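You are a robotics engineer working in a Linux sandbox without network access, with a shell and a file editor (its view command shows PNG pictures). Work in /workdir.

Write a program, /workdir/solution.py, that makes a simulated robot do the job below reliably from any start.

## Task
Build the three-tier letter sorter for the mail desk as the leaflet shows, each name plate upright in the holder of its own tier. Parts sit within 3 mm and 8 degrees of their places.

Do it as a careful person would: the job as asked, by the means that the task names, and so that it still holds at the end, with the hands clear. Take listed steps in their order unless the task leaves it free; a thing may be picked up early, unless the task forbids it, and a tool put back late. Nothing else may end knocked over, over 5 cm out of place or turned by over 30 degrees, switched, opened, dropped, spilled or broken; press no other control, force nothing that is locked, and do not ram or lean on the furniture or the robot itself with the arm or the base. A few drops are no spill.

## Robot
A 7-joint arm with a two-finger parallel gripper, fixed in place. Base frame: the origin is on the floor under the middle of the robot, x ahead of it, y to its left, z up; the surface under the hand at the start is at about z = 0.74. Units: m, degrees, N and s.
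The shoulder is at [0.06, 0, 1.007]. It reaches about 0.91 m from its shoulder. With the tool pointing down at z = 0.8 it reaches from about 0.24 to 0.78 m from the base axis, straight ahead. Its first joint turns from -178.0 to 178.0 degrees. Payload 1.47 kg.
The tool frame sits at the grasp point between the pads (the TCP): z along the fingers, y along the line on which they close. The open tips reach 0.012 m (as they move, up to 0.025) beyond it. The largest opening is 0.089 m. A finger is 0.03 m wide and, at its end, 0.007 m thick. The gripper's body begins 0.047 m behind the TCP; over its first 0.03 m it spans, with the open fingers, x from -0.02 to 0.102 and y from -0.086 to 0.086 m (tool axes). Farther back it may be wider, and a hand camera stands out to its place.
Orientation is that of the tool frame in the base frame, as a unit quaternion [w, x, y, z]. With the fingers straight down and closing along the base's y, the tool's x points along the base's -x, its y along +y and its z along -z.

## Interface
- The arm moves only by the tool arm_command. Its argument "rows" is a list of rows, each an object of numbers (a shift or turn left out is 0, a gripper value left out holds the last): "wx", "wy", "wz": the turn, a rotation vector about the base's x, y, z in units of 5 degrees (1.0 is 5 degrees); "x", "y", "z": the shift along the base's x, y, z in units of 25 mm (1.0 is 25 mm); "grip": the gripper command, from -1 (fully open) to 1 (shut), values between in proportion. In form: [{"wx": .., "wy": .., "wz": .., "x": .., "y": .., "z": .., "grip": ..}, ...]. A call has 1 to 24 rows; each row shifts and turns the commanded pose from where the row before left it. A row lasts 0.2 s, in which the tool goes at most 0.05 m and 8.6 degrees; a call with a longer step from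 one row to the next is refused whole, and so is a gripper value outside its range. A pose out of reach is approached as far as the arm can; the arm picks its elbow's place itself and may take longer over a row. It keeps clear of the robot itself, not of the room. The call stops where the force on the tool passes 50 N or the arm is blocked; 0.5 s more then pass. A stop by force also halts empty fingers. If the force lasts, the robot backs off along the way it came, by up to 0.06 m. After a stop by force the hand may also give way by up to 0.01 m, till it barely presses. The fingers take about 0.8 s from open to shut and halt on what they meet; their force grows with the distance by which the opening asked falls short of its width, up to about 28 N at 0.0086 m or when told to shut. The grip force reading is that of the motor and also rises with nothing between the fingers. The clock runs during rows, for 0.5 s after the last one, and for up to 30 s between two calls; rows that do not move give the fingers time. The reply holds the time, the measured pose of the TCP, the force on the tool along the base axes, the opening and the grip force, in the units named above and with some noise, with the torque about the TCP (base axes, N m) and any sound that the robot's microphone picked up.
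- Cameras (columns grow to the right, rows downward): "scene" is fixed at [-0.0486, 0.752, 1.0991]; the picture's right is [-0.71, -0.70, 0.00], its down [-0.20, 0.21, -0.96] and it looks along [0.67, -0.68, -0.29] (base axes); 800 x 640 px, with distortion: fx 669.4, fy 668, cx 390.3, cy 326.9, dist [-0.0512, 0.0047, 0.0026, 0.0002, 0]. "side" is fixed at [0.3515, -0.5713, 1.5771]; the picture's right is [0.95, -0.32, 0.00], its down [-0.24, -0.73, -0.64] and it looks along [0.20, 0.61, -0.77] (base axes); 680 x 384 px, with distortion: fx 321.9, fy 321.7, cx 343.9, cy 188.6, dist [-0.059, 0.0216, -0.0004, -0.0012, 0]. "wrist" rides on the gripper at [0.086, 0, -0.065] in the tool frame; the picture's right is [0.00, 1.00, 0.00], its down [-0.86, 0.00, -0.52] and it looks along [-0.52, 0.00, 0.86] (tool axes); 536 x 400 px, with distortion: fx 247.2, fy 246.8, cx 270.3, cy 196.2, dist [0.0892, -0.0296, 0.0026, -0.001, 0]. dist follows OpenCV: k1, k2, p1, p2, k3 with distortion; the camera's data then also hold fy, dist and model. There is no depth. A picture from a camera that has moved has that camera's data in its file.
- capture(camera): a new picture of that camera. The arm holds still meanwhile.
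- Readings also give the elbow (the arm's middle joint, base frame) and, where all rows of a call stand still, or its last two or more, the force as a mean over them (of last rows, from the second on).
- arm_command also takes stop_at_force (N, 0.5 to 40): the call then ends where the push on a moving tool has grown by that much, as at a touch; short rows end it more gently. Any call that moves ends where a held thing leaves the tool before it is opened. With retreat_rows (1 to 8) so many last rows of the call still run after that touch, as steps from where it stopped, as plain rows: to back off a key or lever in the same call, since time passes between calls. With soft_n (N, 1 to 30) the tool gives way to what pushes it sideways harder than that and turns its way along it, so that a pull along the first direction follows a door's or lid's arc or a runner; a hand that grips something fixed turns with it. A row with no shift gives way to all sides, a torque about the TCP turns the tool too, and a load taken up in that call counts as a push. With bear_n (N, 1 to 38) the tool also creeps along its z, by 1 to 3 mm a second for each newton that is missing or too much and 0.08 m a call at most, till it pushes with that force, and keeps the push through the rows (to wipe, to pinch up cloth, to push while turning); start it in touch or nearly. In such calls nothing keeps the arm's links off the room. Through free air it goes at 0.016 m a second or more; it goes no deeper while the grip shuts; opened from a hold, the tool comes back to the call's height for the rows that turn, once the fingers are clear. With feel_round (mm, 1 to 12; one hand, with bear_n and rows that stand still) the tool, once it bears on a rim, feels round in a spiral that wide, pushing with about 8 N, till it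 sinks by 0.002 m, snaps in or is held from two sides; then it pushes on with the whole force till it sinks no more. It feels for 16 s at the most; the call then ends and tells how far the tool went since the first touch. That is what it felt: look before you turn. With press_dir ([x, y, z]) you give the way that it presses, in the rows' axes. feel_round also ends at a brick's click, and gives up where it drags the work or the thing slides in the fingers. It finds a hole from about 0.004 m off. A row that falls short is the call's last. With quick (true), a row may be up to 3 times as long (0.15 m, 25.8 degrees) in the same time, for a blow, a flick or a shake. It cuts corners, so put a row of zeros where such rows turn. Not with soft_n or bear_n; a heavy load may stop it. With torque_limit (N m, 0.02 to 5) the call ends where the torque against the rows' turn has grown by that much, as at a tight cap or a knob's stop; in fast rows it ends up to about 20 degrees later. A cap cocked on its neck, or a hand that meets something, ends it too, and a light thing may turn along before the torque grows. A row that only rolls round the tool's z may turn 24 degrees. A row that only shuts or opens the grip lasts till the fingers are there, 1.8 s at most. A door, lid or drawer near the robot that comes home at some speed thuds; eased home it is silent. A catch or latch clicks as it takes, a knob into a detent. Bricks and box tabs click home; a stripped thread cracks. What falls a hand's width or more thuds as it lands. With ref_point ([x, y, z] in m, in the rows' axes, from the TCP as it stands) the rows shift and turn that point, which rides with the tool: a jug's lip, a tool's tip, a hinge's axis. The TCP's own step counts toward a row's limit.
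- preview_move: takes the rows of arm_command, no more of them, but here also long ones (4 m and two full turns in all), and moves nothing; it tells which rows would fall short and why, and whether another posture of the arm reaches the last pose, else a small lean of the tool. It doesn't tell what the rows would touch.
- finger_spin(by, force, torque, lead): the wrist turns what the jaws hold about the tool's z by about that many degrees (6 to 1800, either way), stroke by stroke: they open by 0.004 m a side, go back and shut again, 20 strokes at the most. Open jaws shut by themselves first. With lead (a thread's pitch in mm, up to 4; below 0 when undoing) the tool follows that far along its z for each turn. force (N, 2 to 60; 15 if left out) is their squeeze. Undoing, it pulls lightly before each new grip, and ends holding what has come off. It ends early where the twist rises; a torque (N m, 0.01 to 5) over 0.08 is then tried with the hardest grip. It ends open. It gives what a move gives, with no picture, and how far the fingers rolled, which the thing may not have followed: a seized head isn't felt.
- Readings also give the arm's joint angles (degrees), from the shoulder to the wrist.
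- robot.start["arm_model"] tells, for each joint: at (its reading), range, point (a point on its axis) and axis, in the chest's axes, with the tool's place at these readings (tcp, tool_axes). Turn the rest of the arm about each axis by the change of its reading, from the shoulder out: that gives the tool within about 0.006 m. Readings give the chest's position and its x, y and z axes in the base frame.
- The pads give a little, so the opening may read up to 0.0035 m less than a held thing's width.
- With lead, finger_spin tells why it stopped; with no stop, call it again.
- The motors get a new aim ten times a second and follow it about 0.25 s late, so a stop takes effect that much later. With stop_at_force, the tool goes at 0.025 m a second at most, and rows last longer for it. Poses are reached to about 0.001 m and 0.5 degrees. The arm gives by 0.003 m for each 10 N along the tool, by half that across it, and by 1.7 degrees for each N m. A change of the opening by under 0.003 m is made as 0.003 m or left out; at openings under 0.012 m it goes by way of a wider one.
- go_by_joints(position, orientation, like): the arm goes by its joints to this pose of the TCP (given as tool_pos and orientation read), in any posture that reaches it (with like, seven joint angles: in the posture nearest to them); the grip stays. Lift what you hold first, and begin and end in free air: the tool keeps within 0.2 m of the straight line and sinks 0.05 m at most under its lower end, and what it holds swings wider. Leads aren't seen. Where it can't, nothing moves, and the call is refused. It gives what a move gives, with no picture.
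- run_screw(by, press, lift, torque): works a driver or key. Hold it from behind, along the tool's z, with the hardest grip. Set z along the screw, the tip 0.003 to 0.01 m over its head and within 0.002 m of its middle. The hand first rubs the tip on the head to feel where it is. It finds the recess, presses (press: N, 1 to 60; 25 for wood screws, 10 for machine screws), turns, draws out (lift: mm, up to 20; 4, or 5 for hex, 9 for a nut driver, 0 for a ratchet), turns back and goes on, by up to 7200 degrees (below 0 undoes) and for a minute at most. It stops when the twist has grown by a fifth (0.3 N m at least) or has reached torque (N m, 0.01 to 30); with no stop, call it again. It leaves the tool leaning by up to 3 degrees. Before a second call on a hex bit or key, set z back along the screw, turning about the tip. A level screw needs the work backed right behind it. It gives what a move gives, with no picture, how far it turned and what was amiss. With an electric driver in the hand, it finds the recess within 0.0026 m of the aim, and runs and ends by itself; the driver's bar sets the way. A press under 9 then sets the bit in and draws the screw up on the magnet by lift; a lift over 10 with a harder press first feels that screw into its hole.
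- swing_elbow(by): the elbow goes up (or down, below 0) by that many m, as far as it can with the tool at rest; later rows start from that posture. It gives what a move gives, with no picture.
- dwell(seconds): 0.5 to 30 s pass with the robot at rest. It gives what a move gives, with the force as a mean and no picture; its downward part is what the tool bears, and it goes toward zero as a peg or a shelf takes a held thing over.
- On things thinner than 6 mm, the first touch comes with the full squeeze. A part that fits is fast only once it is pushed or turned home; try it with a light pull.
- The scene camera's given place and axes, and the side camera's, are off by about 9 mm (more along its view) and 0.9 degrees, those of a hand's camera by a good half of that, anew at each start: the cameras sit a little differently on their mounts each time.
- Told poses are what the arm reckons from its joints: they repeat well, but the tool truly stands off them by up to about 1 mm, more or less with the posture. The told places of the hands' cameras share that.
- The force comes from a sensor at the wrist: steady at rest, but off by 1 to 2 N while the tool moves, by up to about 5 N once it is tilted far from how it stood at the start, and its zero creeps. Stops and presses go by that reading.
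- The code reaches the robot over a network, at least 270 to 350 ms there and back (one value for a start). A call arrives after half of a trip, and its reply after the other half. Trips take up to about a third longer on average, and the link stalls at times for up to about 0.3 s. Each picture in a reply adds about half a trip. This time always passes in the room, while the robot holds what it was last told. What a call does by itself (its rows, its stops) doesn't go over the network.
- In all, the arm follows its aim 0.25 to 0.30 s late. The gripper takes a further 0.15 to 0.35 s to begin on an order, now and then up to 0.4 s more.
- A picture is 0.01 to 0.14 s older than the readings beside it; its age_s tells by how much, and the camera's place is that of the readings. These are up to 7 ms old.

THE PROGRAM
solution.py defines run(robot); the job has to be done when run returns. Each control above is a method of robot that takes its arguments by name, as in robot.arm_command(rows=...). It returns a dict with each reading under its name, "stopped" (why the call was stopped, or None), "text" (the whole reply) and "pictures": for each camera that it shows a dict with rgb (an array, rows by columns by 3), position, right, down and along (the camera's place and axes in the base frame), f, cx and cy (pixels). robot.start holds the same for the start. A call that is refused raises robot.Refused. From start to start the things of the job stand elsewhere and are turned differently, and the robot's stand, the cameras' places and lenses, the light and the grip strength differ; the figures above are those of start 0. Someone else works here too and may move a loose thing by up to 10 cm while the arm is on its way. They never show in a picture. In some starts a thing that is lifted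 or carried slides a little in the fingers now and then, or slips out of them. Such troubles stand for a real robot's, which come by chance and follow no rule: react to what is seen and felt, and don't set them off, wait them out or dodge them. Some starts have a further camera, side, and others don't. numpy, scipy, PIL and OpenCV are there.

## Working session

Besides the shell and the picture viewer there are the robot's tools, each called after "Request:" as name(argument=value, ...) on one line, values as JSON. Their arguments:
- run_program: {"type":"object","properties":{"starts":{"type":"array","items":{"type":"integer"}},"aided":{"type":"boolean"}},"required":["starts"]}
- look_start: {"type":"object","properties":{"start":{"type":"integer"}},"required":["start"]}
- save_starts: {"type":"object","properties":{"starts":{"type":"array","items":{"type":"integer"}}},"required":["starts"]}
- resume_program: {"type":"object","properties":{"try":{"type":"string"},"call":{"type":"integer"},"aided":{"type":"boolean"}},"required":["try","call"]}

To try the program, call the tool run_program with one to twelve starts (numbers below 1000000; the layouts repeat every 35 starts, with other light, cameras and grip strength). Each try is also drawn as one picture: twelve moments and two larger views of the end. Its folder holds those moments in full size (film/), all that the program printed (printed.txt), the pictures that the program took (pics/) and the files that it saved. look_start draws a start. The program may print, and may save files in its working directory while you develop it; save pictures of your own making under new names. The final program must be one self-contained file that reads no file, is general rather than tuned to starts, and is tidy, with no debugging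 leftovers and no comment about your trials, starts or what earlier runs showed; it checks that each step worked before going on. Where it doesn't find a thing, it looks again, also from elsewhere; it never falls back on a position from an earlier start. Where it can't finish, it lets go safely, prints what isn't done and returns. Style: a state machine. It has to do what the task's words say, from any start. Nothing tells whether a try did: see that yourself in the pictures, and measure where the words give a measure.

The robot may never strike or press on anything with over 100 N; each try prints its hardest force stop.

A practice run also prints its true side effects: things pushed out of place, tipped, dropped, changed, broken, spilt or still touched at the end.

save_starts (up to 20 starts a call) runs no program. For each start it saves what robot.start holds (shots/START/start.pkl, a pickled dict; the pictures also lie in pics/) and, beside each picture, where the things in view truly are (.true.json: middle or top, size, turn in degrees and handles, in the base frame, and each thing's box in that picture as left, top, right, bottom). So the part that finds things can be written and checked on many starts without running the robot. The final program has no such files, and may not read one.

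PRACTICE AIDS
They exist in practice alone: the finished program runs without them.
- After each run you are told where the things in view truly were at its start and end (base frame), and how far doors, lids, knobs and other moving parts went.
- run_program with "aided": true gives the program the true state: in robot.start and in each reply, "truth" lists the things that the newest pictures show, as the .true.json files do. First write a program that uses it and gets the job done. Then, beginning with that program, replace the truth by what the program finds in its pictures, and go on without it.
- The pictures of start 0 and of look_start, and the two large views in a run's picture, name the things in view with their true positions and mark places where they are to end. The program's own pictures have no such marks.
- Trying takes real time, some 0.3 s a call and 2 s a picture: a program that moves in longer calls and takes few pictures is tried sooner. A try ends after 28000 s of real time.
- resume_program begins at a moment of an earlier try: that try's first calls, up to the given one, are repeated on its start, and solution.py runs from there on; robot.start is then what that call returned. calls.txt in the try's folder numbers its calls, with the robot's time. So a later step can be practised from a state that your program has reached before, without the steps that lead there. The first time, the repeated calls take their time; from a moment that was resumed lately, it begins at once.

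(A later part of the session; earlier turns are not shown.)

```bash
cd /workdir && cat mk.sh && ./mk.sh final && wc -l solution.py && awk 'length>120{print FILENAME": "FNR}' src/*.py; python -m pyflakes solution.py 2>&1 | head; grep -n -i "truth\|pickle\|open(" solution.py | head
```

```text
#!/bin/bash
# mk.sh [run_dir call] : development build;  mk.sh final : the plain program
cd /workdir
cat src/*.py > solution.py
[ "$1" = final ] && exit
cat devlog.py >> solution.py
if [ -n "$1" ]; then echo "_REPLAY=('/workdir/$1',$2)" >> solution.py; else echo "_REPLAY=None" >> solution.py; fi
[ -n "$RATES" ] && echo "_RATES=dict($RATES)" >> solution.py
python -m py_compile solution.py
2035 solution.py
python3.13: No module named pyflakes
971:    def open(self, opening):
1875:        self.arm.open(self.grip.opening)
```

Request:
run_program(starts=[200,201,202,203,204,205,206,207,208,209,210,211])

```text
start 200: the program ran to its end; ended at 654 s after 268 calls; force stops 0; side effects: none; picture: runs/043_start200/film.png
truly, at the start (base frame, m): black letter tier middle [0.479, 0.067, 0.76], turned 85.0 degrees; blue letter tier middle [0.577, 0.314, 0.768], turned -90.0 degrees; tier riser middle [0.505, 0.488, 0.786], turned -90.0 degrees; tier riser middle [0.56, 0.488, 0.786], turned -90.0 degrees; tier riser middle [0.615, 0.488, 0.786], turned -90.0 degrees; tier riser middle [0.67, 0.488, 0.786], turned -90.0 degrees; carrying hoop middle [0.408, 0.31, 0.781], turned 0.0 degrees; red name plate middle [0.408, 0.478, 0.763], turned -90.0 degrees; yellow name plate middle [0.453, 0.478, 0.763], turned -90.0 degrees; white letter tier middle [0.577, -0.174, 0.768], turned -90.0 degrees; tier riser middle [0.505, -0.348, 0.786], turned -90.0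 degrees; tier riser middle [0.56, -0.348, 0.786], turned -90.0 degrees; tier riser middle [0.615, -0.348, 0.786], turned -90.0 degrees; tier riser middle [0.67, -0.348, 0.786], turned -90.0 degrees; carrying hoop middle [0.408, -0.17, 0.781], turned 0.0 degrees; green name plate middle [0.425, -0.338, 0.763], turned -90.0 degrees
truly, at the end (base frame, m): black letter tier middle [0.479, 0.067, 0.76], turned 85.0 degrees; blue letter tier middle [0.48, 0.067, 0.84], turned 85.0 degrees; tier riser middle [0.381, -0.019, 0.8], turned -126.0 degrees; tier riser middle [0.398, 0.169, 0.8], turned -35.0 degrees; tier riser middle [0.551, -0.034, 0.8], turned -65.0 degrees; tier riser middle [0.567, 0.153, 0.8], turned 175.0 degrees; carrying hoop middle [0.485, 0.161, 0.955], turned -95.0 degrees; red name plate middle [0.599, 0.056, 0.759], turned -95.0 degrees; yellow name plate middle [0.599, 0.056, 0.839], turned -95.0 degrees; white letter tier middle [0.481, 0.067, 0.92], turned 85.0 degrees; tier riser middle [0.382, -0.019, 0.88], turned -65.0 degrees; tier riser middle [0.399, 0.169, 0.88], turned -35.0 degrees; tier riser middle [0.552, -0.034, 0.88], turned -65.0 degrees; tier riser middle [0.568, 0.153, 0.88], turned -35.0 degrees; carrying hoop middle [0.468, -0.026, 0.955], turned 85.0 degrees; green name plate middle [0.6, 0.057, 0.919], turned 85.0 degrees
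The letter sorter is built.

start 201: the program ran to its end; ended at 670 s after 270 calls; force stops 0; side effects: none; picture: runs/043_start201/film.png
truly, at the start (base frame, m): black letter tier middle [0.451, 0.128, 0.76], turned -91.0 degrees; blue letter tier middle [0.477, 0.364, 0.768], turned -90.0 degrees; tier riser middle [0.405, 0.538, 0.786], turned -90.0 degrees; tier riser middle [0.46, 0.538, 0.786], turned -90.0 degrees; tier riser middle [0.515, 0.538, 0.786], turned -90.0 degrees; tier riser middle [0.57, 0.538, 0.786], turned -90.0 degrees; carrying hoop middle [0.308, 0.36, 0.781], turned 0.0 degrees; red name plate middle [0.308, 0.528, 0.763], turned -90.0 degrees; yellow name plate middle [0.353, 0.528, 0.763], turned -90.0 degrees; white letter tier middle [0.472, -0.115, 0.768], turned -92.0 degrees; tier riser middle [0.394, -0.287, 0.786], turned -92.0 degrees; tier riser middle [0.449, -0.288, 0.786], turned -92.0 degrees; tier riser middle [0.504, -0.29, 0.786], turned -92.0 degrees; tier riser middle [0.559, -0.292, 0.786], turned -92.0 degrees; carrying hoop middle [0.303, -0.105, 0.781], turned -2.0 degrees; green name plate middle [0.314, -0.274, 0.763], turned -92.0 degrees
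truly, at the end (base frame, m): black letter tier middle [0.451, 0.128, 0.76], turned -91.0 degrees; blue letter tier middle [0.452, 0.127, 0.84], turned -91.0 degrees; tier riser middle [0.544, 0.219, 0.8], turned -91.0 degrees; tier riser middle [0.54, 0.031, 0.8], turned -122.0 degrees; tier riser middle [0.374, 0.223, 0.8], turned -35.0 degrees; tier riser middle [0.37, 0.035, 0.8], turned -89.0 degrees; carrying hoop middle [0.457, 0.033, 0.955], turned -91.0 degrees; red name plate middle [0.332, 0.131, 0.759], turned -91.0 degrees; yellow name plate middle [0.332, 0.13, 0.839], turned -91.0 degrees; white letter tier middle [0.453, 0.127, 0.92], turned -91.0 degrees; tier riser middle [0.545, 0.219, 0.88], turned -32.0 degrees; tier riser middle [0.541, 0.031, 0.88], turned -63.0 degrees; tier riser middle [0.375, 0.223, 0.88], turned -33.0 degrees; tier riser middle [0.371, 0.035, 0.88], turned -63.0 degrees; carrying hoop middle [0.46, 0.221, 0.955], turned 89.0 degrees; green name plate middle [0.333, 0.129, 0.919], turned 89.0 degrees
The letter sorter is built.

start 202: the program ran to its end; ended at 694 s after 281 calls; force stops 0; side effects: none; picture: runs/043_start202/film.png
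truly, at the start (base frame, m): black letter tier middle [0.487, 0.121, 0.76], turned -84.0 degrees; blue letter tier middle [0.477, 0.364, 0.768], turned -90.0 degrees; tier riser middle [0.405, 0.538, 0.786], turned -90.0 degrees; tier riser middle [0.46, 0.538, 0.786], turned -90.0 degrees; tier riser middle [0.515, 0.538, 0.786], turned -90.0 degrees; tier riser middle [0.57, 0.538, 0.786], turned -90.0 degrees; carrying hoop middle [0.308, 0.36, 0.781], turned 0.0 degrees; red name plate middle [0.308, 0.528, 0.763], turned -90.0 degrees; yellow name plate middle [0.353, 0.528, 0.763], turned -90.0 degrees; white letter tier middle [0.477, -0.124, 0.768], turned -90.0 degrees; tier riser middle [0.405, -0.298, 0.786], turned -90.0 degrees; tier riser middle [0.46, -0.298, 0.786], turned -90.0 degrees; tier riser middle [0.515, -0.298, 0.786], turned -90.0 degrees; tier riser middle [0.57, -0.298, 0.786], turned -90.0 degrees; carrying hoop middle [0.308, -0.12, 0.781], turned 0.0 degrees; green name plate middle [0.325, -0.288, 0.763], turned -90.0 degrees
truly, at the end (base frame, m): black letter tier middle [0.487, 0.121, 0.76], turned -84.0 degrees; blue letter tier middle [0.487, 0.121, 0.84], turned -84.0 degrees; tier riser middle [0.567, 0.224, 0.8], turned -84.0 degrees; tier riser middle [0.586, 0.037, 0.8], turned -53.0 degrees; tier riser middle [0.398, 0.206, 0.8], turned -54.0 degrees; tier riser middle [0.417, 0.019, 0.8], turned 156.0 degrees; carrying hoop middle [0.503, 0.028, 0.955], turned -84.0 degrees; red name plate middle [0.367, 0.109, 0.759], turned -84.0 degrees; yellow name plate middle [0.367, 0.109, 0.839], turned -84.0 degrees; white letter tier middle [0.488, 0.121, 0.92], turned -84.0 degrees; tier riser middle [0.567, 0.224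, 0.88], turned -24.0 degrees; tier riser middle [0.587, 0.037, 0.88], turned -54.0 degrees; tier riser middle [0.398, 0.206, 0.88], turned -23.0 degrees; tier riser middle [0.418, 0.019, 0.88], turned -52.0 degrees; carrying hoop middle [0.483, 0.215, 0.955], turned 96.0 degrees; green name plate middle [0.369, 0.108, 0.919], turned 96.0 degrees
Setback: the yellow plate has slipped out of the fingers.
The letter sorter is built.

start 203: the program ran to its end; ended at 657 s after 269 calls; force stops 0; side effects: none; picture: runs/043_start203/film.png
truly, at the start (base frame, m): black letter tier middle [0.418, 0.022, 0.76], turned -91.0 degrees; blue letter tier middle [0.427, 0.264, 0.768], turned -90.0 degrees; tier riser middle [0.355, 0.438, 0.786], turned -90.0 degrees; tier riser middle [0.41, 0.438, 0.786], turned -90.0 degrees; tier riser middle [0.465, 0.438, 0.786], turned -90.0 degrees; tier riser middle [0.52, 0.438, 0.786], turned -90.0 degrees; carrying hoop middle [0.258, 0.26, 0.781], turned 0.0 degrees; red name plate middle [0.258, 0.428, 0.763], turned -90.0 degrees; yellow name plate middle [0.303, 0.428, 0.763], turned -90.0 degrees; white letter tier middle [0.424, -0.236, 0.768], turned -95.0 degrees; tier riser middle [0.338, -0.403, 0.786], turned -95.0 degrees; tier riser middle [0.392, -0.408, 0.786], turned -95.0 degrees; tier riser middle [0.447, -0.412, 0.786], turned -95.0 degrees; tier riser middle [0.502, -0.417, 0.786], turned -95.0 degrees; carrying hoop middle [0.257, -0.217, 0.781], turned -5.0 degrees; green name plate middle [0.259, -0.386, 0.763], turned -95.0 degrees
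truly, at the end (base frame, m): black letter tier middle [0.419, 0.022, 0.76], turned -91.0 degrees; blue letter tier middle [0.42, 0.021, 0.84], turned -91.0 degrees; tier riser middle [0.511, 0.114, 0.8], turned -91.0 degrees; tier riser middle [0.508, -0.074, 0.8], turned -151.0 degrees; tier riser middle [0.341, 0.117, 0.8], turned -92.0 degrees; tier riser middle [0.338, -0.071, 0.8], turned -121.0 degrees; carrying hoop middle [0.425, -0.073, 0.955], turned -91.0 degrees; red name plate middle [0.299, 0.023, 0.759], turned -91.0 degrees; yellow name plate middle [0.3, 0.023, 0.839], turned -91.0 degrees; white letter tier middle [0.42, 0.022, 0.92], turned -91.0 degrees; tier riser middle [0.512, 0.114, 0.88], turned -35.0 degrees; tier riser middle [0.509, -0.074, 0.88], turned -66.0 degrees; tier riser middle [0.342, 0.117, 0.88], turned -36.0 degrees; tier riser middle [0.339, -0.071, 0.88], turned -66.0 degrees; carrying hoop middle [0.427, 0.115, 0.955], turned 89.0 degrees; green name plate middle [0.301, 0.024, 0.919], turned 89.0 degrees
The letter sorter is built.

start 204: the program ran to its end; ended at 643 s after 264 calls; force stops 0; side effects: none; picture: runs/043_start204/film.png
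truly, at the start (base frame, m): black letter tier middle [0.564, 0.005, 0.76], turned -90.0 degrees; blue letter tier middle [0.577, 0.264, 0.768], turned -90.0 degrees; tier riser middle [0.505, 0.438, 0.786], turned -90.0 degrees; tier riser middle [0.56, 0.438, 0.786], turned -90.0 degrees; tier riser middle [0.615, 0.438, 0.786], turned -90.0 degrees; tier riser middle [0.67, 0.438, 0.786], turned -90.0 degrees; carrying hoop middle [0.408, 0.26, 0.781], turned 0.0 degrees; red name plate middle [0.408, 0.428, 0.763], turned -90.0 degrees; yellow name plate middle [0.453, 0.428, 0.763], turned -90.0 degrees; white letter tier middle [0.577, -0.224, 0.768], turned -90.0 degrees; tier riser middle [0.505, -0.398, 0.786], turned -90.0 degrees; tier riser middle [0.56, -0.398, 0.786], turned -90.0 degrees; tier riser middle [0.615, -0.398, 0.786], turned -90.0 degrees; tier riser middle [0.67, -0.398, 0.786], turned -90.0 degrees; carrying hoop middle [0.408, -0.22, 0.781], turned 0.0 degrees; green name plate middle [0.425, -0.388, 0.763], turned -90.0 degrees
truly, at the end (base frame, m): black letter tier middle [0.564, 0.005, 0.76], turned -90.0 degrees; blue letter tier middle [0.565, 0.005, 0.84], turned -90.0 degrees; tier riser middle [0.655, 0.099, 0.8], turned -90.0 degrees; tier riser middle [0.654, -0.089, 0.8], turned -121.0 degrees; tier riser middle [0.485, 0.099, 0.8], turned -151.0 degrees; tier riser middle [0.484, -0.089, 0.8], turned -180.0 degrees; carrying hoop middle [0.571, -0.09, 0.955], turned -90.0 degrees; red name plate middle [0.444, 0.005, 0.759], turned -90.0 degrees; yellow name plate middle [0.444, 0.005, 0.839], turned -90.0 degrees; white letter tier middle [0.566, 0.004, 0.92], turned -90.0 degrees; tier riser middle [0.655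, -0.09, 0.88], turned -61.0 degrees; tier riser middle [0.486, 0.099, 0.88], turned -60.0 degrees; tier riser middle [0.485, -0.089, 0.88], turned -60.0 degrees; carrying hoop middle [0.572, 0.098, 0.955], turned 90.0 degrees; green name plate middle [0.446, 0.005, 0.919], turned 90.0 degrees; letter sorter leaflet middle [0.847, -0.013, 0.873], turned -88.0 degrees
The letter sorter is built.

start 205: the program ran to its end; ended at 723 s after 276 calls; force stops 0; side effects: none; picture: runs/043_start205/film.png
truly, at the start (base frame, m): black letter tier middle [0.496, 0.027, 0.76], turned -92.0 degrees; blue letter tier middle [0.527, 0.264, 0.768], turned -90.0 degrees; tier riser middle [0.455, 0.438, 0.786], turned -90.0 degrees; tier riser middle [0.51, 0.438, 0.786], turned -90.0 degrees; tier riser middle [0.565, 0.438, 0.786], turned -90.0 degrees; tier riser middle [0.62, 0.438, 0.786], turned -90.0 degrees; carrying hoop middle [0.358, 0.26, 0.781], turned 0.0 degrees; red name plate middle [0.358, 0.428, 0.763], turned -90.0 degrees; yellow name plate middle [0.403, 0.428, 0.763], turned -90.0 degrees; white letter tier middle [0.527, -0.238, 0.768], turned -93.0 degrees; tier riser middle [0.462, -0.398, 0.786], turned -86.0 degrees; tier riser middle [0.517, -0.395, 0.786], turned -86.0 degrees; tier riser middle [0.572, -0.391, 0.786], turned -86.0 degrees; tier riser middle [0.627, -0.388, 0.786], turned -86.0 degrees; carrying hoop middle [0.354, -0.227, 0.781], turned 4.0 degrees; green name plate middle [0.382, -0.394, 0.763], turned -86.0 degrees
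truly, at the end (base frame, m): black letter tier middle [0.497, 0.027, 0.76], turned -92.0 degrees; blue letter tier middle [0.498, 0.027, 0.84], turned -92.0 degrees; tier riser middle [0.591, 0.118, 0.8], turned -123.0 degrees; tier riser middle [0.585, -0.07, 0.8], turned -122.0 degrees; tier riser middle [0.421, 0.124, 0.8], turned -92.0 degrees; tier riser middle [0.415, -0.064, 0.8], turned -91.0 degrees; carrying hoop middle [0.502, -0.067, 0.955], turned -92.0 degrees; red name plate middle [0.377, 0.031, 0.759], turned -92.0 degrees; yellow name plate middle [0.378, 0.031, 0.839], turned -92.0 degrees; white letter tier middle [0.499, 0.027, 0.92], turned -92.0 degrees; tier riser middle [0.592, 0.118, 0.88], turned -58.0 degrees; tier riser middle [0.586, -0.07, 0.88], turned -58.0 degrees; tier riser middle [0.422, 0.124, 0.88], turned -28.0 degrees; tier riser middle [0.416, -0.064, 0.88], turned -58.0 degrees; carrying hoop middle [0.508, 0.121, 0.955], turned 88.0 degrees; green name plate middle [0.38, 0.031, 0.919], turned 89.0 degrees
The letter sorter is built.

start 206: the program ran to its end; ended at 731 s after 280 calls; force stops 0; side effects: none; picture: runs/043_start206/film.png
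truly, at the start (base frame, m): black letter tier middle [0.472, 0.071, 0.76], turned -93.0 degrees; blue letter tier middle [0.477, 0.314, 0.768], turned -90.0 degrees; tier riser middle [0.405, 0.488, 0.786], turned -90.0 degrees; tier riser middle [0.46, 0.488, 0.786], turned -90.0 degrees; tier riser middle [0.515, 0.488, 0.786], turned -90.0 degrees; tier riser middle [0.57, 0.488, 0.786], turned -90.0 degrees; carrying hoop middle [0.308, 0.31, 0.781], turned 0.0 degrees; red name plate middle [0.308, 0.478, 0.763], turned -90.0 degrees; yellow name plate middle [0.353, 0.478, 0.763], turned -90.0 degrees; white letter tier middle [0.477, -0.174, 0.768], turned -90.0 degrees; tier riser middle [0.405, -0.348, 0.786], turned -90.0 degrees; tier riser middle [0.46, -0.348, 0.786], turned -90.0 degrees; tier riser middle [0.515, -0.348, 0.786], turned -90.0 degrees; tier riser middle [0.57, -0.348, 0.786], turned -90.0 degrees; carrying hoop middle [0.308, -0.17, 0.781], turned 0.0 degrees; green name plate middle [0.325, -0.338, 0.763], turned -90.0 degrees
truly, at the end (base frame, m): black letter tier middle [0.473, 0.072, 0.76], turned -93.0 degrees; blue letter tier middle [0.474, 0.072, 0.84], turned -93.0 degrees; tier riser middle [0.569, 0.16, 0.8], turned -64.0 degrees; tier riser middle [0.558, -0.027, 0.8], turned -123.0 degrees; tier riser middle [0.399, 0.17, 0.8], turned -94.0 degrees; tier riser middle [0.388, -0.018, 0.8], turned -63.0 degrees; carrying hoop middle [0.474, -0.022, 0.955], turned -93.0 degrees; red name plate middle [0.353, 0.078, 0.759], turned -93.0 degrees; yellow name plate middle [0.354, 0.079, 0.839], turned -93.0 degrees; white letter tier middle [0.474, 0.072, 0.92], turned -93.0 degrees; tier riser middle [0.569, 0.16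, 0.88], turned -33.0 degrees; tier riser middle [0.558, -0.028, 0.88], turned -63.0 degrees; tier riser middle [0.4, 0.17, 0.88], turned -33.0 degrees; tier riser middle [0.389, -0.017, 0.88], turned -63.0 degrees; carrying hoop middle [0.485, 0.165, 0.955], turned 87.0 degrees; green name plate middle [0.354, 0.08, 0.919], turned 87.0 degrees
The letter sorter is built.

start 207: the program ran to its end; ended at 648 s after 254 calls; force stops 0; side effects: none; picture: runs/043_start207/film.png
truly, at the start (base frame, m): black letter tier middle [0.53, 0.014, 0.76], turned -88.0 degrees; blue letter tier middle [0.527, 0.264, 0.768], turned -90.0 degrees; tier riser middle [0.455, 0.438, 0.786], turned -90.0 degrees; tier riser middle [0.51, 0.438, 0.786], turned -90.0 degrees; tier riser middle [0.565, 0.438, 0.786], turned -90.0 degrees; tier riser middle [0.62, 0.438, 0.786], turned -90.0 degrees; carrying hoop middle [0.358, 0.26, 0.781], turned 0.0 degrees; red name plate middle [0.358, 0.428, 0.763], turned -90.0 degrees; yellow name plate middle [0.403, 0.428, 0.763], turned -90.0 degrees; white letter tier middle [0.531, -0.225, 0.768], turned -89.0 degrees; tier riser middle [0.463, -0.4, 0.786], turned -89.0 degrees; tier riser middle [0.518, -0.399, 0.786], turned -89.0 degrees; tier riser middle [0.573, -0.398, 0.786], turned -89.0 degrees; tier riser middle [0.628, -0.397, 0.786], turned -89.0 degrees; carrying hoop middle [0.362, -0.225, 0.781], turned 1.0 degrees; green name plate middle [0.383, -0.392, 0.763], turned -89.0 degrees
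truly, at the end (base frame, m): black letter tier middle [0.531, 0.014, 0.76], turned -88.0 degrees; blue letter tier middle [0.532, 0.014, 0.84], turned -88.0 degrees; tier riser middle [0.618, 0.111, 0.8], turned -90.0 degrees; tier riser middle [0.624, -0.077, 0.8], turned -178.0 degrees; tier riser middle [0.448, 0.105, 0.8], turned -118.0 degrees; tier riser middle [0.455, -0.082, 0.8], turned -91.0 degrees; carrying hoop middle [0.541, -0.081, 0.955], turned -88.0 degrees; red name plate middle [0.412, 0.01, 0.759], turned 92.0 degrees; yellow name plate middle [0.412, 0.009, 0.839], turned 91.0 degrees; white letter tier middle [0.532, 0.013, 0.92], turned -88.0 degrees; tier riser middle [0.619, 0.111, 0.88], turned -56.0 degrees; tier riser middle [0.625, -0.077, 0.88], turned -57.0 degrees; tier riser middle [0.449, 0.105, 0.88], turned -57.0 degrees; tier riser middle [0.456, -0.083, 0.88], turned -56.0 degrees; carrying hoop middle [0.534, 0.108, 0.955], turned 92.0 degrees; green name plate middle [0.412, 0.009, 0.919], turned -88.0 degrees
The letter sorter is built.

start 208: the program ran to its end; ended at 659 s after 264 calls; force stops 0; side effects: none; picture: runs/043_start208/film.png
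truly, at the start (base frame, m): black letter tier middle [0.506, 0.117, 0.76], turned 93.0 degrees; blue letter tier middle [0.559, 0.367, 0.768], turned 89.0 degrees; tier riser middle [0.455, 0.538, 0.786], turned -90.0 degrees; tier riser middle [0.51, 0.538, 0.786], turned -90.0 degrees; tier riser middle [0.565, 0.538, 0.786], turned -90.0 degrees; tier riser middle [0.62, 0.538, 0.786], turned -90.0 degrees; carrying hoop middle [0.358, 0.36, 0.781], turned 0.0 degrees; red name plate middle [0.358, 0.528, 0.763], turned -90.0 degrees; yellow name plate middle [0.403, 0.528, 0.763], turned -90.0 degrees; white letter tier middle [0.531, -0.138, 0.768], turned -94.0 degrees; tier riser middle [0.446, -0.306, 0.786], turned -94.0 degrees; tier riser middle [0.501, -0.31, 0.786], turned -94.0 degrees; tier riser middle [0.556, -0.314, 0.786], turned -94.0 degrees; tier riser middle [0.611, -0.318, 0.786], turned -94.0 degrees; carrying hoop middle [0.363, -0.121, 0.781], turned -4.0 degrees; green name plate middle [0.367, -0.29, 0.763], turned -94.0 degrees
truly, at the end (base frame, m): black letter tier middle [0.508, 0.117, 0.76], turned 93.0 degrees; blue letter tier middle [0.509, 0.116, 0.84], turned 93.0 degrees; tier riser middle [0.423, 0.018, 0.8], turned -119.0 degrees; tier riser middle [0.414, 0.206, 0.8], turned -148.0 degrees; tier riser middle [0.592, 0.026, 0.8], turned -179.0 degrees; tier riser middle [0.584, 0.214, 0.8], turned -177.0 degrees; carrying hoop middle [0.501, 0.209, 0.955], turned -88.0 degrees; red name plate middle [0.628, 0.122, 0.759], turned -88.0 degrees; yellow name plate middle [0.629, 0.122, 0.839], turned -87.0 degrees; white letter tier middle [0.51, 0.116, 0.92], turned 93.0 degrees; tier riser middle [0.423, 0.018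, 0.88], turned -62.0 degrees; tier riser middle [0.415, 0.206, 0.88], turned -30.0 degrees; tier riser middle [0.593, 0.026, 0.88], turned -61.0 degrees; tier riser middle [0.585, 0.214, 0.88], turned -31.0 degrees; carrying hoop middle [0.509, 0.021, 0.955], turned 92.0 degrees; green name plate middle [0.63, 0.122, 0.919], turned 93.0 degrees
The letter sorter is built.

start 209: the program ran to its end; ended at 636 s after 259 calls; force stops 0; side effects: none; picture: runs/043_start209/film.png
truly, at the start (base frame, m): black letter tier middle [0.437, 0.074, 0.76], turned -88.0 degrees; blue letter tier middle [0.427, 0.314, 0.768], turned -90.0 degrees; tier riser middle [0.355, 0.488, 0.786], turned -90.0 degrees; tier riser middle [0.41, 0.488, 0.786], turned -90.0 degrees; tier riser middle [0.465, 0.488, 0.786], turned -90.0 degrees; tier riser middle [0.52, 0.488, 0.786], turned -90.0 degrees; carrying hoop middle [0.258, 0.31, 0.781], turned 0.0 degrees; red name plate middle [0.258, 0.478, 0.763], turned -90.0 degrees; yellow name plate middle [0.303, 0.478, 0.763], turned -90.0 degrees; white letter tier middle [0.427, -0.174, 0.768], turned -90.0 degrees; tier riser middle [0.355, -0.348, 0.786], turned -90.0 degrees; tier riser middle [0.41, -0.348, 0.786], turned -90.0 degrees; tier riser middle [0.465, -0.348, 0.786], turned -90.0 degrees; tier riser middle [0.52, -0.348, 0.786], turned -90.0 degrees; carrying hoop middle [0.258, -0.17, 0.781], turned 0.0 degrees; green name plate middle [0.275, -0.338, 0.763], turned -90.0 degrees
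truly, at the end (base frame, m): black letter tier middle [0.437, 0.074, 0.76], turned -87.0 degrees; blue letter tier middle [0.438, 0.074, 0.84], turned -87.0 degrees; tier riser middle [0.523, 0.172, 0.8], turned -88.0 degrees; tier riser middle [0.531, -0.016, 0.8], turned -178.0 degrees; tier riser middle [0.353, 0.164, 0.8], turned -89.0 degrees; tier riser middle [0.362, -0.024, 0.8], turned -145.0 degrees; carrying hoop middle [0.449, -0.02, 0.955], turned -87.0 degrees; red name plate middle [0.317, 0.069, 0.759], turned -88.0 degrees; yellow name plate middle [0.318, 0.068, 0.839], turned -88.0 degrees; white letter tier middle [0.439, 0.073, 0.92], turned -87.0 degrees; tier riser middle [0.524, 0.172, 0.88], turned -27.0 degrees; tier riser middle [0.533, -0.016, 0.88], turned -57.0 degrees; tier riser middle [0.354, 0.164, 0.88], turned -24.0 degrees; tier riser middle [0.363, -0.024, 0.88], turned -57.0 degrees; carrying hoop middle [0.439, 0.167, 0.955], turned 93.0 degrees; green name plate middle [0.319, 0.068, 0.919], turned 93.0 degrees
The letter sorter is built.

start 210: the program ran to its end; ended at 672 s after 260 calls; force stops 0; side effects: none; picture: runs/043_start210/film.png
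truly, at the start (base frame, m): black letter tier middle [0.586, 0.065, 0.76], turned -92.0 degrees; blue letter tier middle [0.573, 0.315, 0.768], turned 91.0 degrees; tier riser middle [0.505, 0.488, 0.786], turned -90.0 degrees; tier riser middle [0.56, 0.488, 0.786], turned -90.0 degrees; tier riser middle [0.615, 0.488, 0.786], turned -90.0 degrees; tier riser middle [0.67, 0.488, 0.786], turned -90.0 degrees; carrying hoop middle [0.408, 0.31, 0.781], turned 0.0 degrees; red name plate middle [0.408, 0.478, 0.763], turned -90.0 degrees; yellow name plate middle [0.453, 0.478, 0.763], turned -90.0 degrees; white letter tier middle [0.577, -0.174, 0.768], turned -90.0 degrees; tier riser middle [0.505, -0.348, 0.786], turned -90.0 degrees; tier riser middle [0.56, -0.348, 0.786], turned -90.0 degrees; tier riser middle [0.615, -0.348, 0.786], turned -90.0 degrees; tier riser middle [0.67, -0.348, 0.786], turned -90.0 degrees; carrying hoop middle [0.408, -0.17, 0.781], turned 0.0 degrees; green name plate middle [0.425, -0.338, 0.763], turned -90.0 degrees
truly, at the end (base frame, m): black letter tier middle [0.586, 0.065, 0.76], turned -92.0 degrees; blue letter tier middle [0.587, 0.065, 0.84], turned -92.0 degrees; tier riser middle [0.679, 0.156, 0.8], turned -61.0 degrees; tier riser middle [0.674, -0.032, 0.8], turned -122.0 degrees; tier riser middle [0.509, 0.161, 0.8], turned -152.0 degrees; tier riser middle [0.504, -0.027, 0.8], turned 149.0 degrees; carrying hoop middle [0.59, -0.03, 0.955], turned -92.0 degrees; red name plate middle [0.467, 0.069, 0.759], turned -92.0 degrees; yellow name plate middle [0.467, 0.068, 0.839], turned -92.0 degrees; white letter tier middle [0.587, 0.064, 0.92], turned -92.0 degrees; tier riser middle [0.68, 0.156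, 0.88], turned -31.0 degrees; tier riser middle [0.675, -0.032, 0.88], turned -60.0 degrees; tier riser middle [0.51, 0.161, 0.88], turned -31.0 degrees; tier riser middle [0.504, -0.027, 0.88], turned -60.0 degrees; carrying hoop middle [0.595, 0.158, 0.955], turned 88.0 degrees; green name plate middle [0.468, 0.068, 0.919], turned 89.0 degrees
The letter sorter is built.

start 211: the program ran to its end; ended at 644 s after 258 calls; force stops 0; side effects: none; picture: runs/043_start211/film.png
truly, at the start (base frame, m): black letter tier middle [0.42, 0.02, 0.76], turned -90.0 degrees; blue letter tier middle [0.461, 0.247, 0.768], turned -93.0 degrees; tier riser middle [0.355, 0.438, 0.786], turned -90.0 degrees; tier riser middle [0.41, 0.438, 0.786], turned -90.0 degrees; tier riser middle [0.465, 0.438, 0.786], turned -90.0 degrees; tier riser middle [0.52, 0.438, 0.786], turned -90.0 degrees; carrying hoop middle [0.258, 0.26, 0.781], turned 0.0 degrees; red name plate middle [0.258, 0.428, 0.763], turned -90.0 degrees; yellow name plate middle [0.303, 0.428, 0.763], turned -90.0 degrees; white letter tier middle [0.432, -0.224, 0.768], turned -89.0 degrees; tier riser middle [0.364, -0.4, 0.786], turned -89.0 degrees; tier riser middle [0.419, -0.398, 0.786], turned -89.0 degrees; tier riser middle [0.474, -0.397, 0.786], turned -89.0 degrees; tier riser middle [0.529, -0.396, 0.786], turned -89.0 degrees; carrying hoop middle [0.263, -0.224, 0.781], turned 1.0 degrees; green name plate middle [0.283, -0.391, 0.763], turned -89.0 degrees
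truly, at the end (base frame, m): black letter tier middle [0.42, 0.02, 0.76], turned -90.0 degrees; blue letter tier middle [0.421, 0.02, 0.84], turned -90.0 degrees; tier riser middle [0.511, 0.113, 0.8], turned -121.0 degrees; tier riser middle [0.511, -0.075, 0.8], turned -121.0 degrees; tier riser middle [0.341, 0.114, 0.8], turned -91.0 degrees; tier riser middle [0.341, -0.074, 0.8], turned -121.0 degrees; carrying hoop middle [0.428, -0.074, 0.955], turned -90.0 degrees; red name plate middle [0.301, 0.02, 0.759], turned -90.0 degrees; yellow name plate middle [0.302, 0.02, 0.839], turned -90.0 degrees; white letter tier middle [0.422, 0.02, 0.92], turned -90.0 degrees; tier riser middle [0.512, 0.113, 0.88], turned -59.0 degrees; tier riser middle [0.512, -0.075, 0.88], turned -58.0 degrees; tier riser middle [0.342, 0.114, 0.88], turned -29.0 degrees; tier riser middle [0.342, -0.074, 0.88], turned -59.0 degrees; carrying hoop middle [0.428, 0.114, 0.955], turned 90.0 degrees; green name plate middle [0.303, 0.02, 0.919], turned 90.0 degrees
The letter sorter is built.
```

View /workdir/runs/043_start204/film.png

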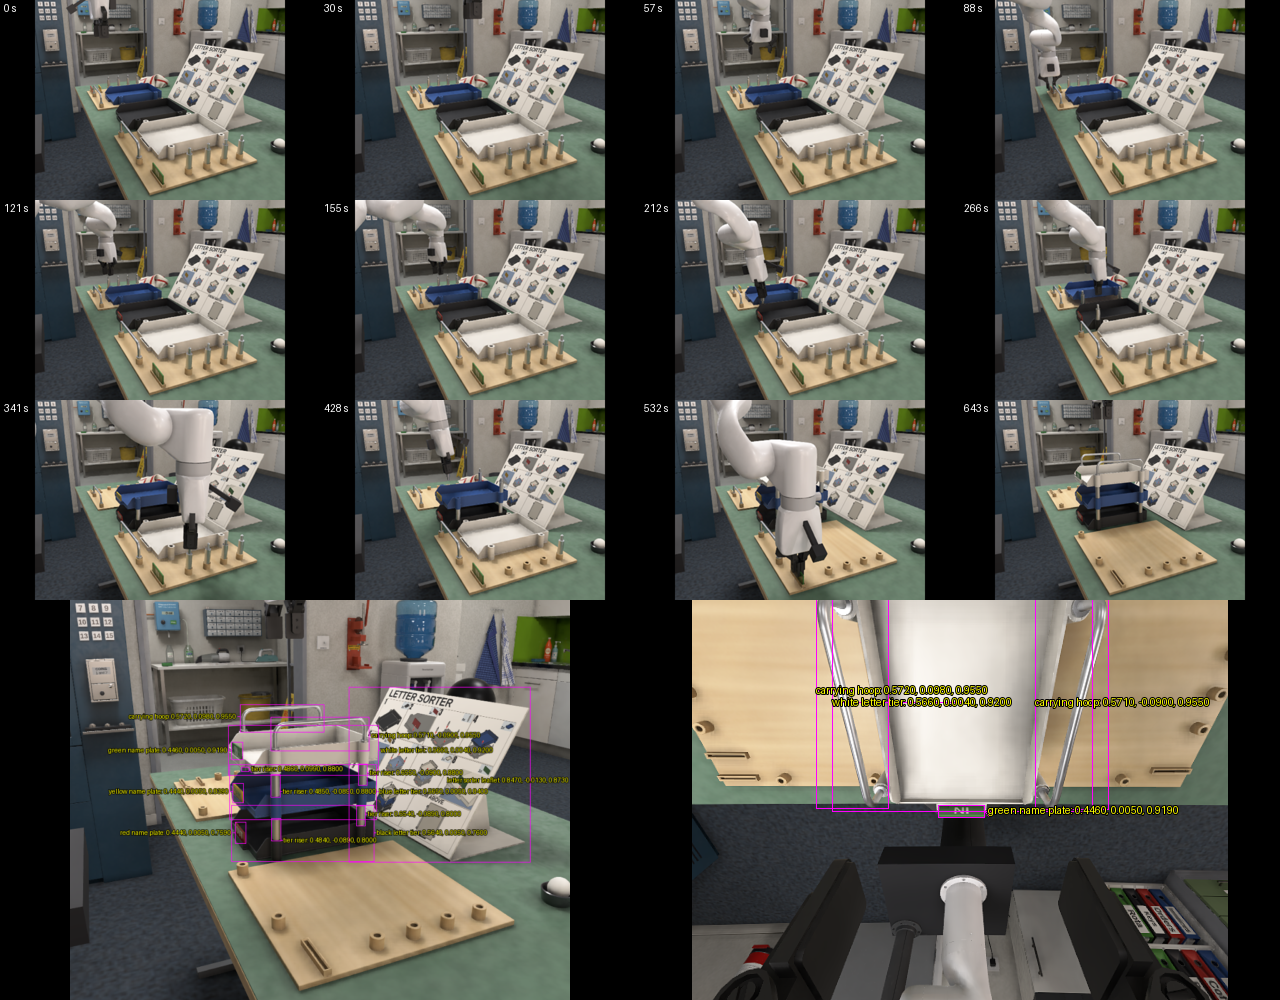

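```bash
cd /workdir && cp solution.py solution_043.py && rm -rf src_043 && cp -r src src_043 && ls runs/043_start204 runs/043_start204/film | head -50; cat runs/043_start202/printed.txt
```

```text
runs/043_start204:
calls.txt
film
film.png
pics
printed.txt
solution.py

runs/043_start204/film:
00_0s.png
01_30s.png
02_57s.png
03_88s.png
04_121s.png
05_155s.png
06_212s.png
07_266s.png
08_341s.png
09_428s.png
10_532s.png
11_643s.png
Setback: the yellow plate has slipped out of the fingers.
The letter sorter is built.
```

```bash
cd /workdir && ls runs/043_start207/pics | tail -12; ls *.png | head -60
```

```text
267_wrist.json
267_wrist.png
276_wrist.json
276_wrist.png
278_wrist.json
278_wrist.png
284_wrist.json
284_wrist.png
293_wrist.json
293_wrist.png
295_wrist.json
295_wrist.pngls: cannot access '*.png': No such file or directory
```

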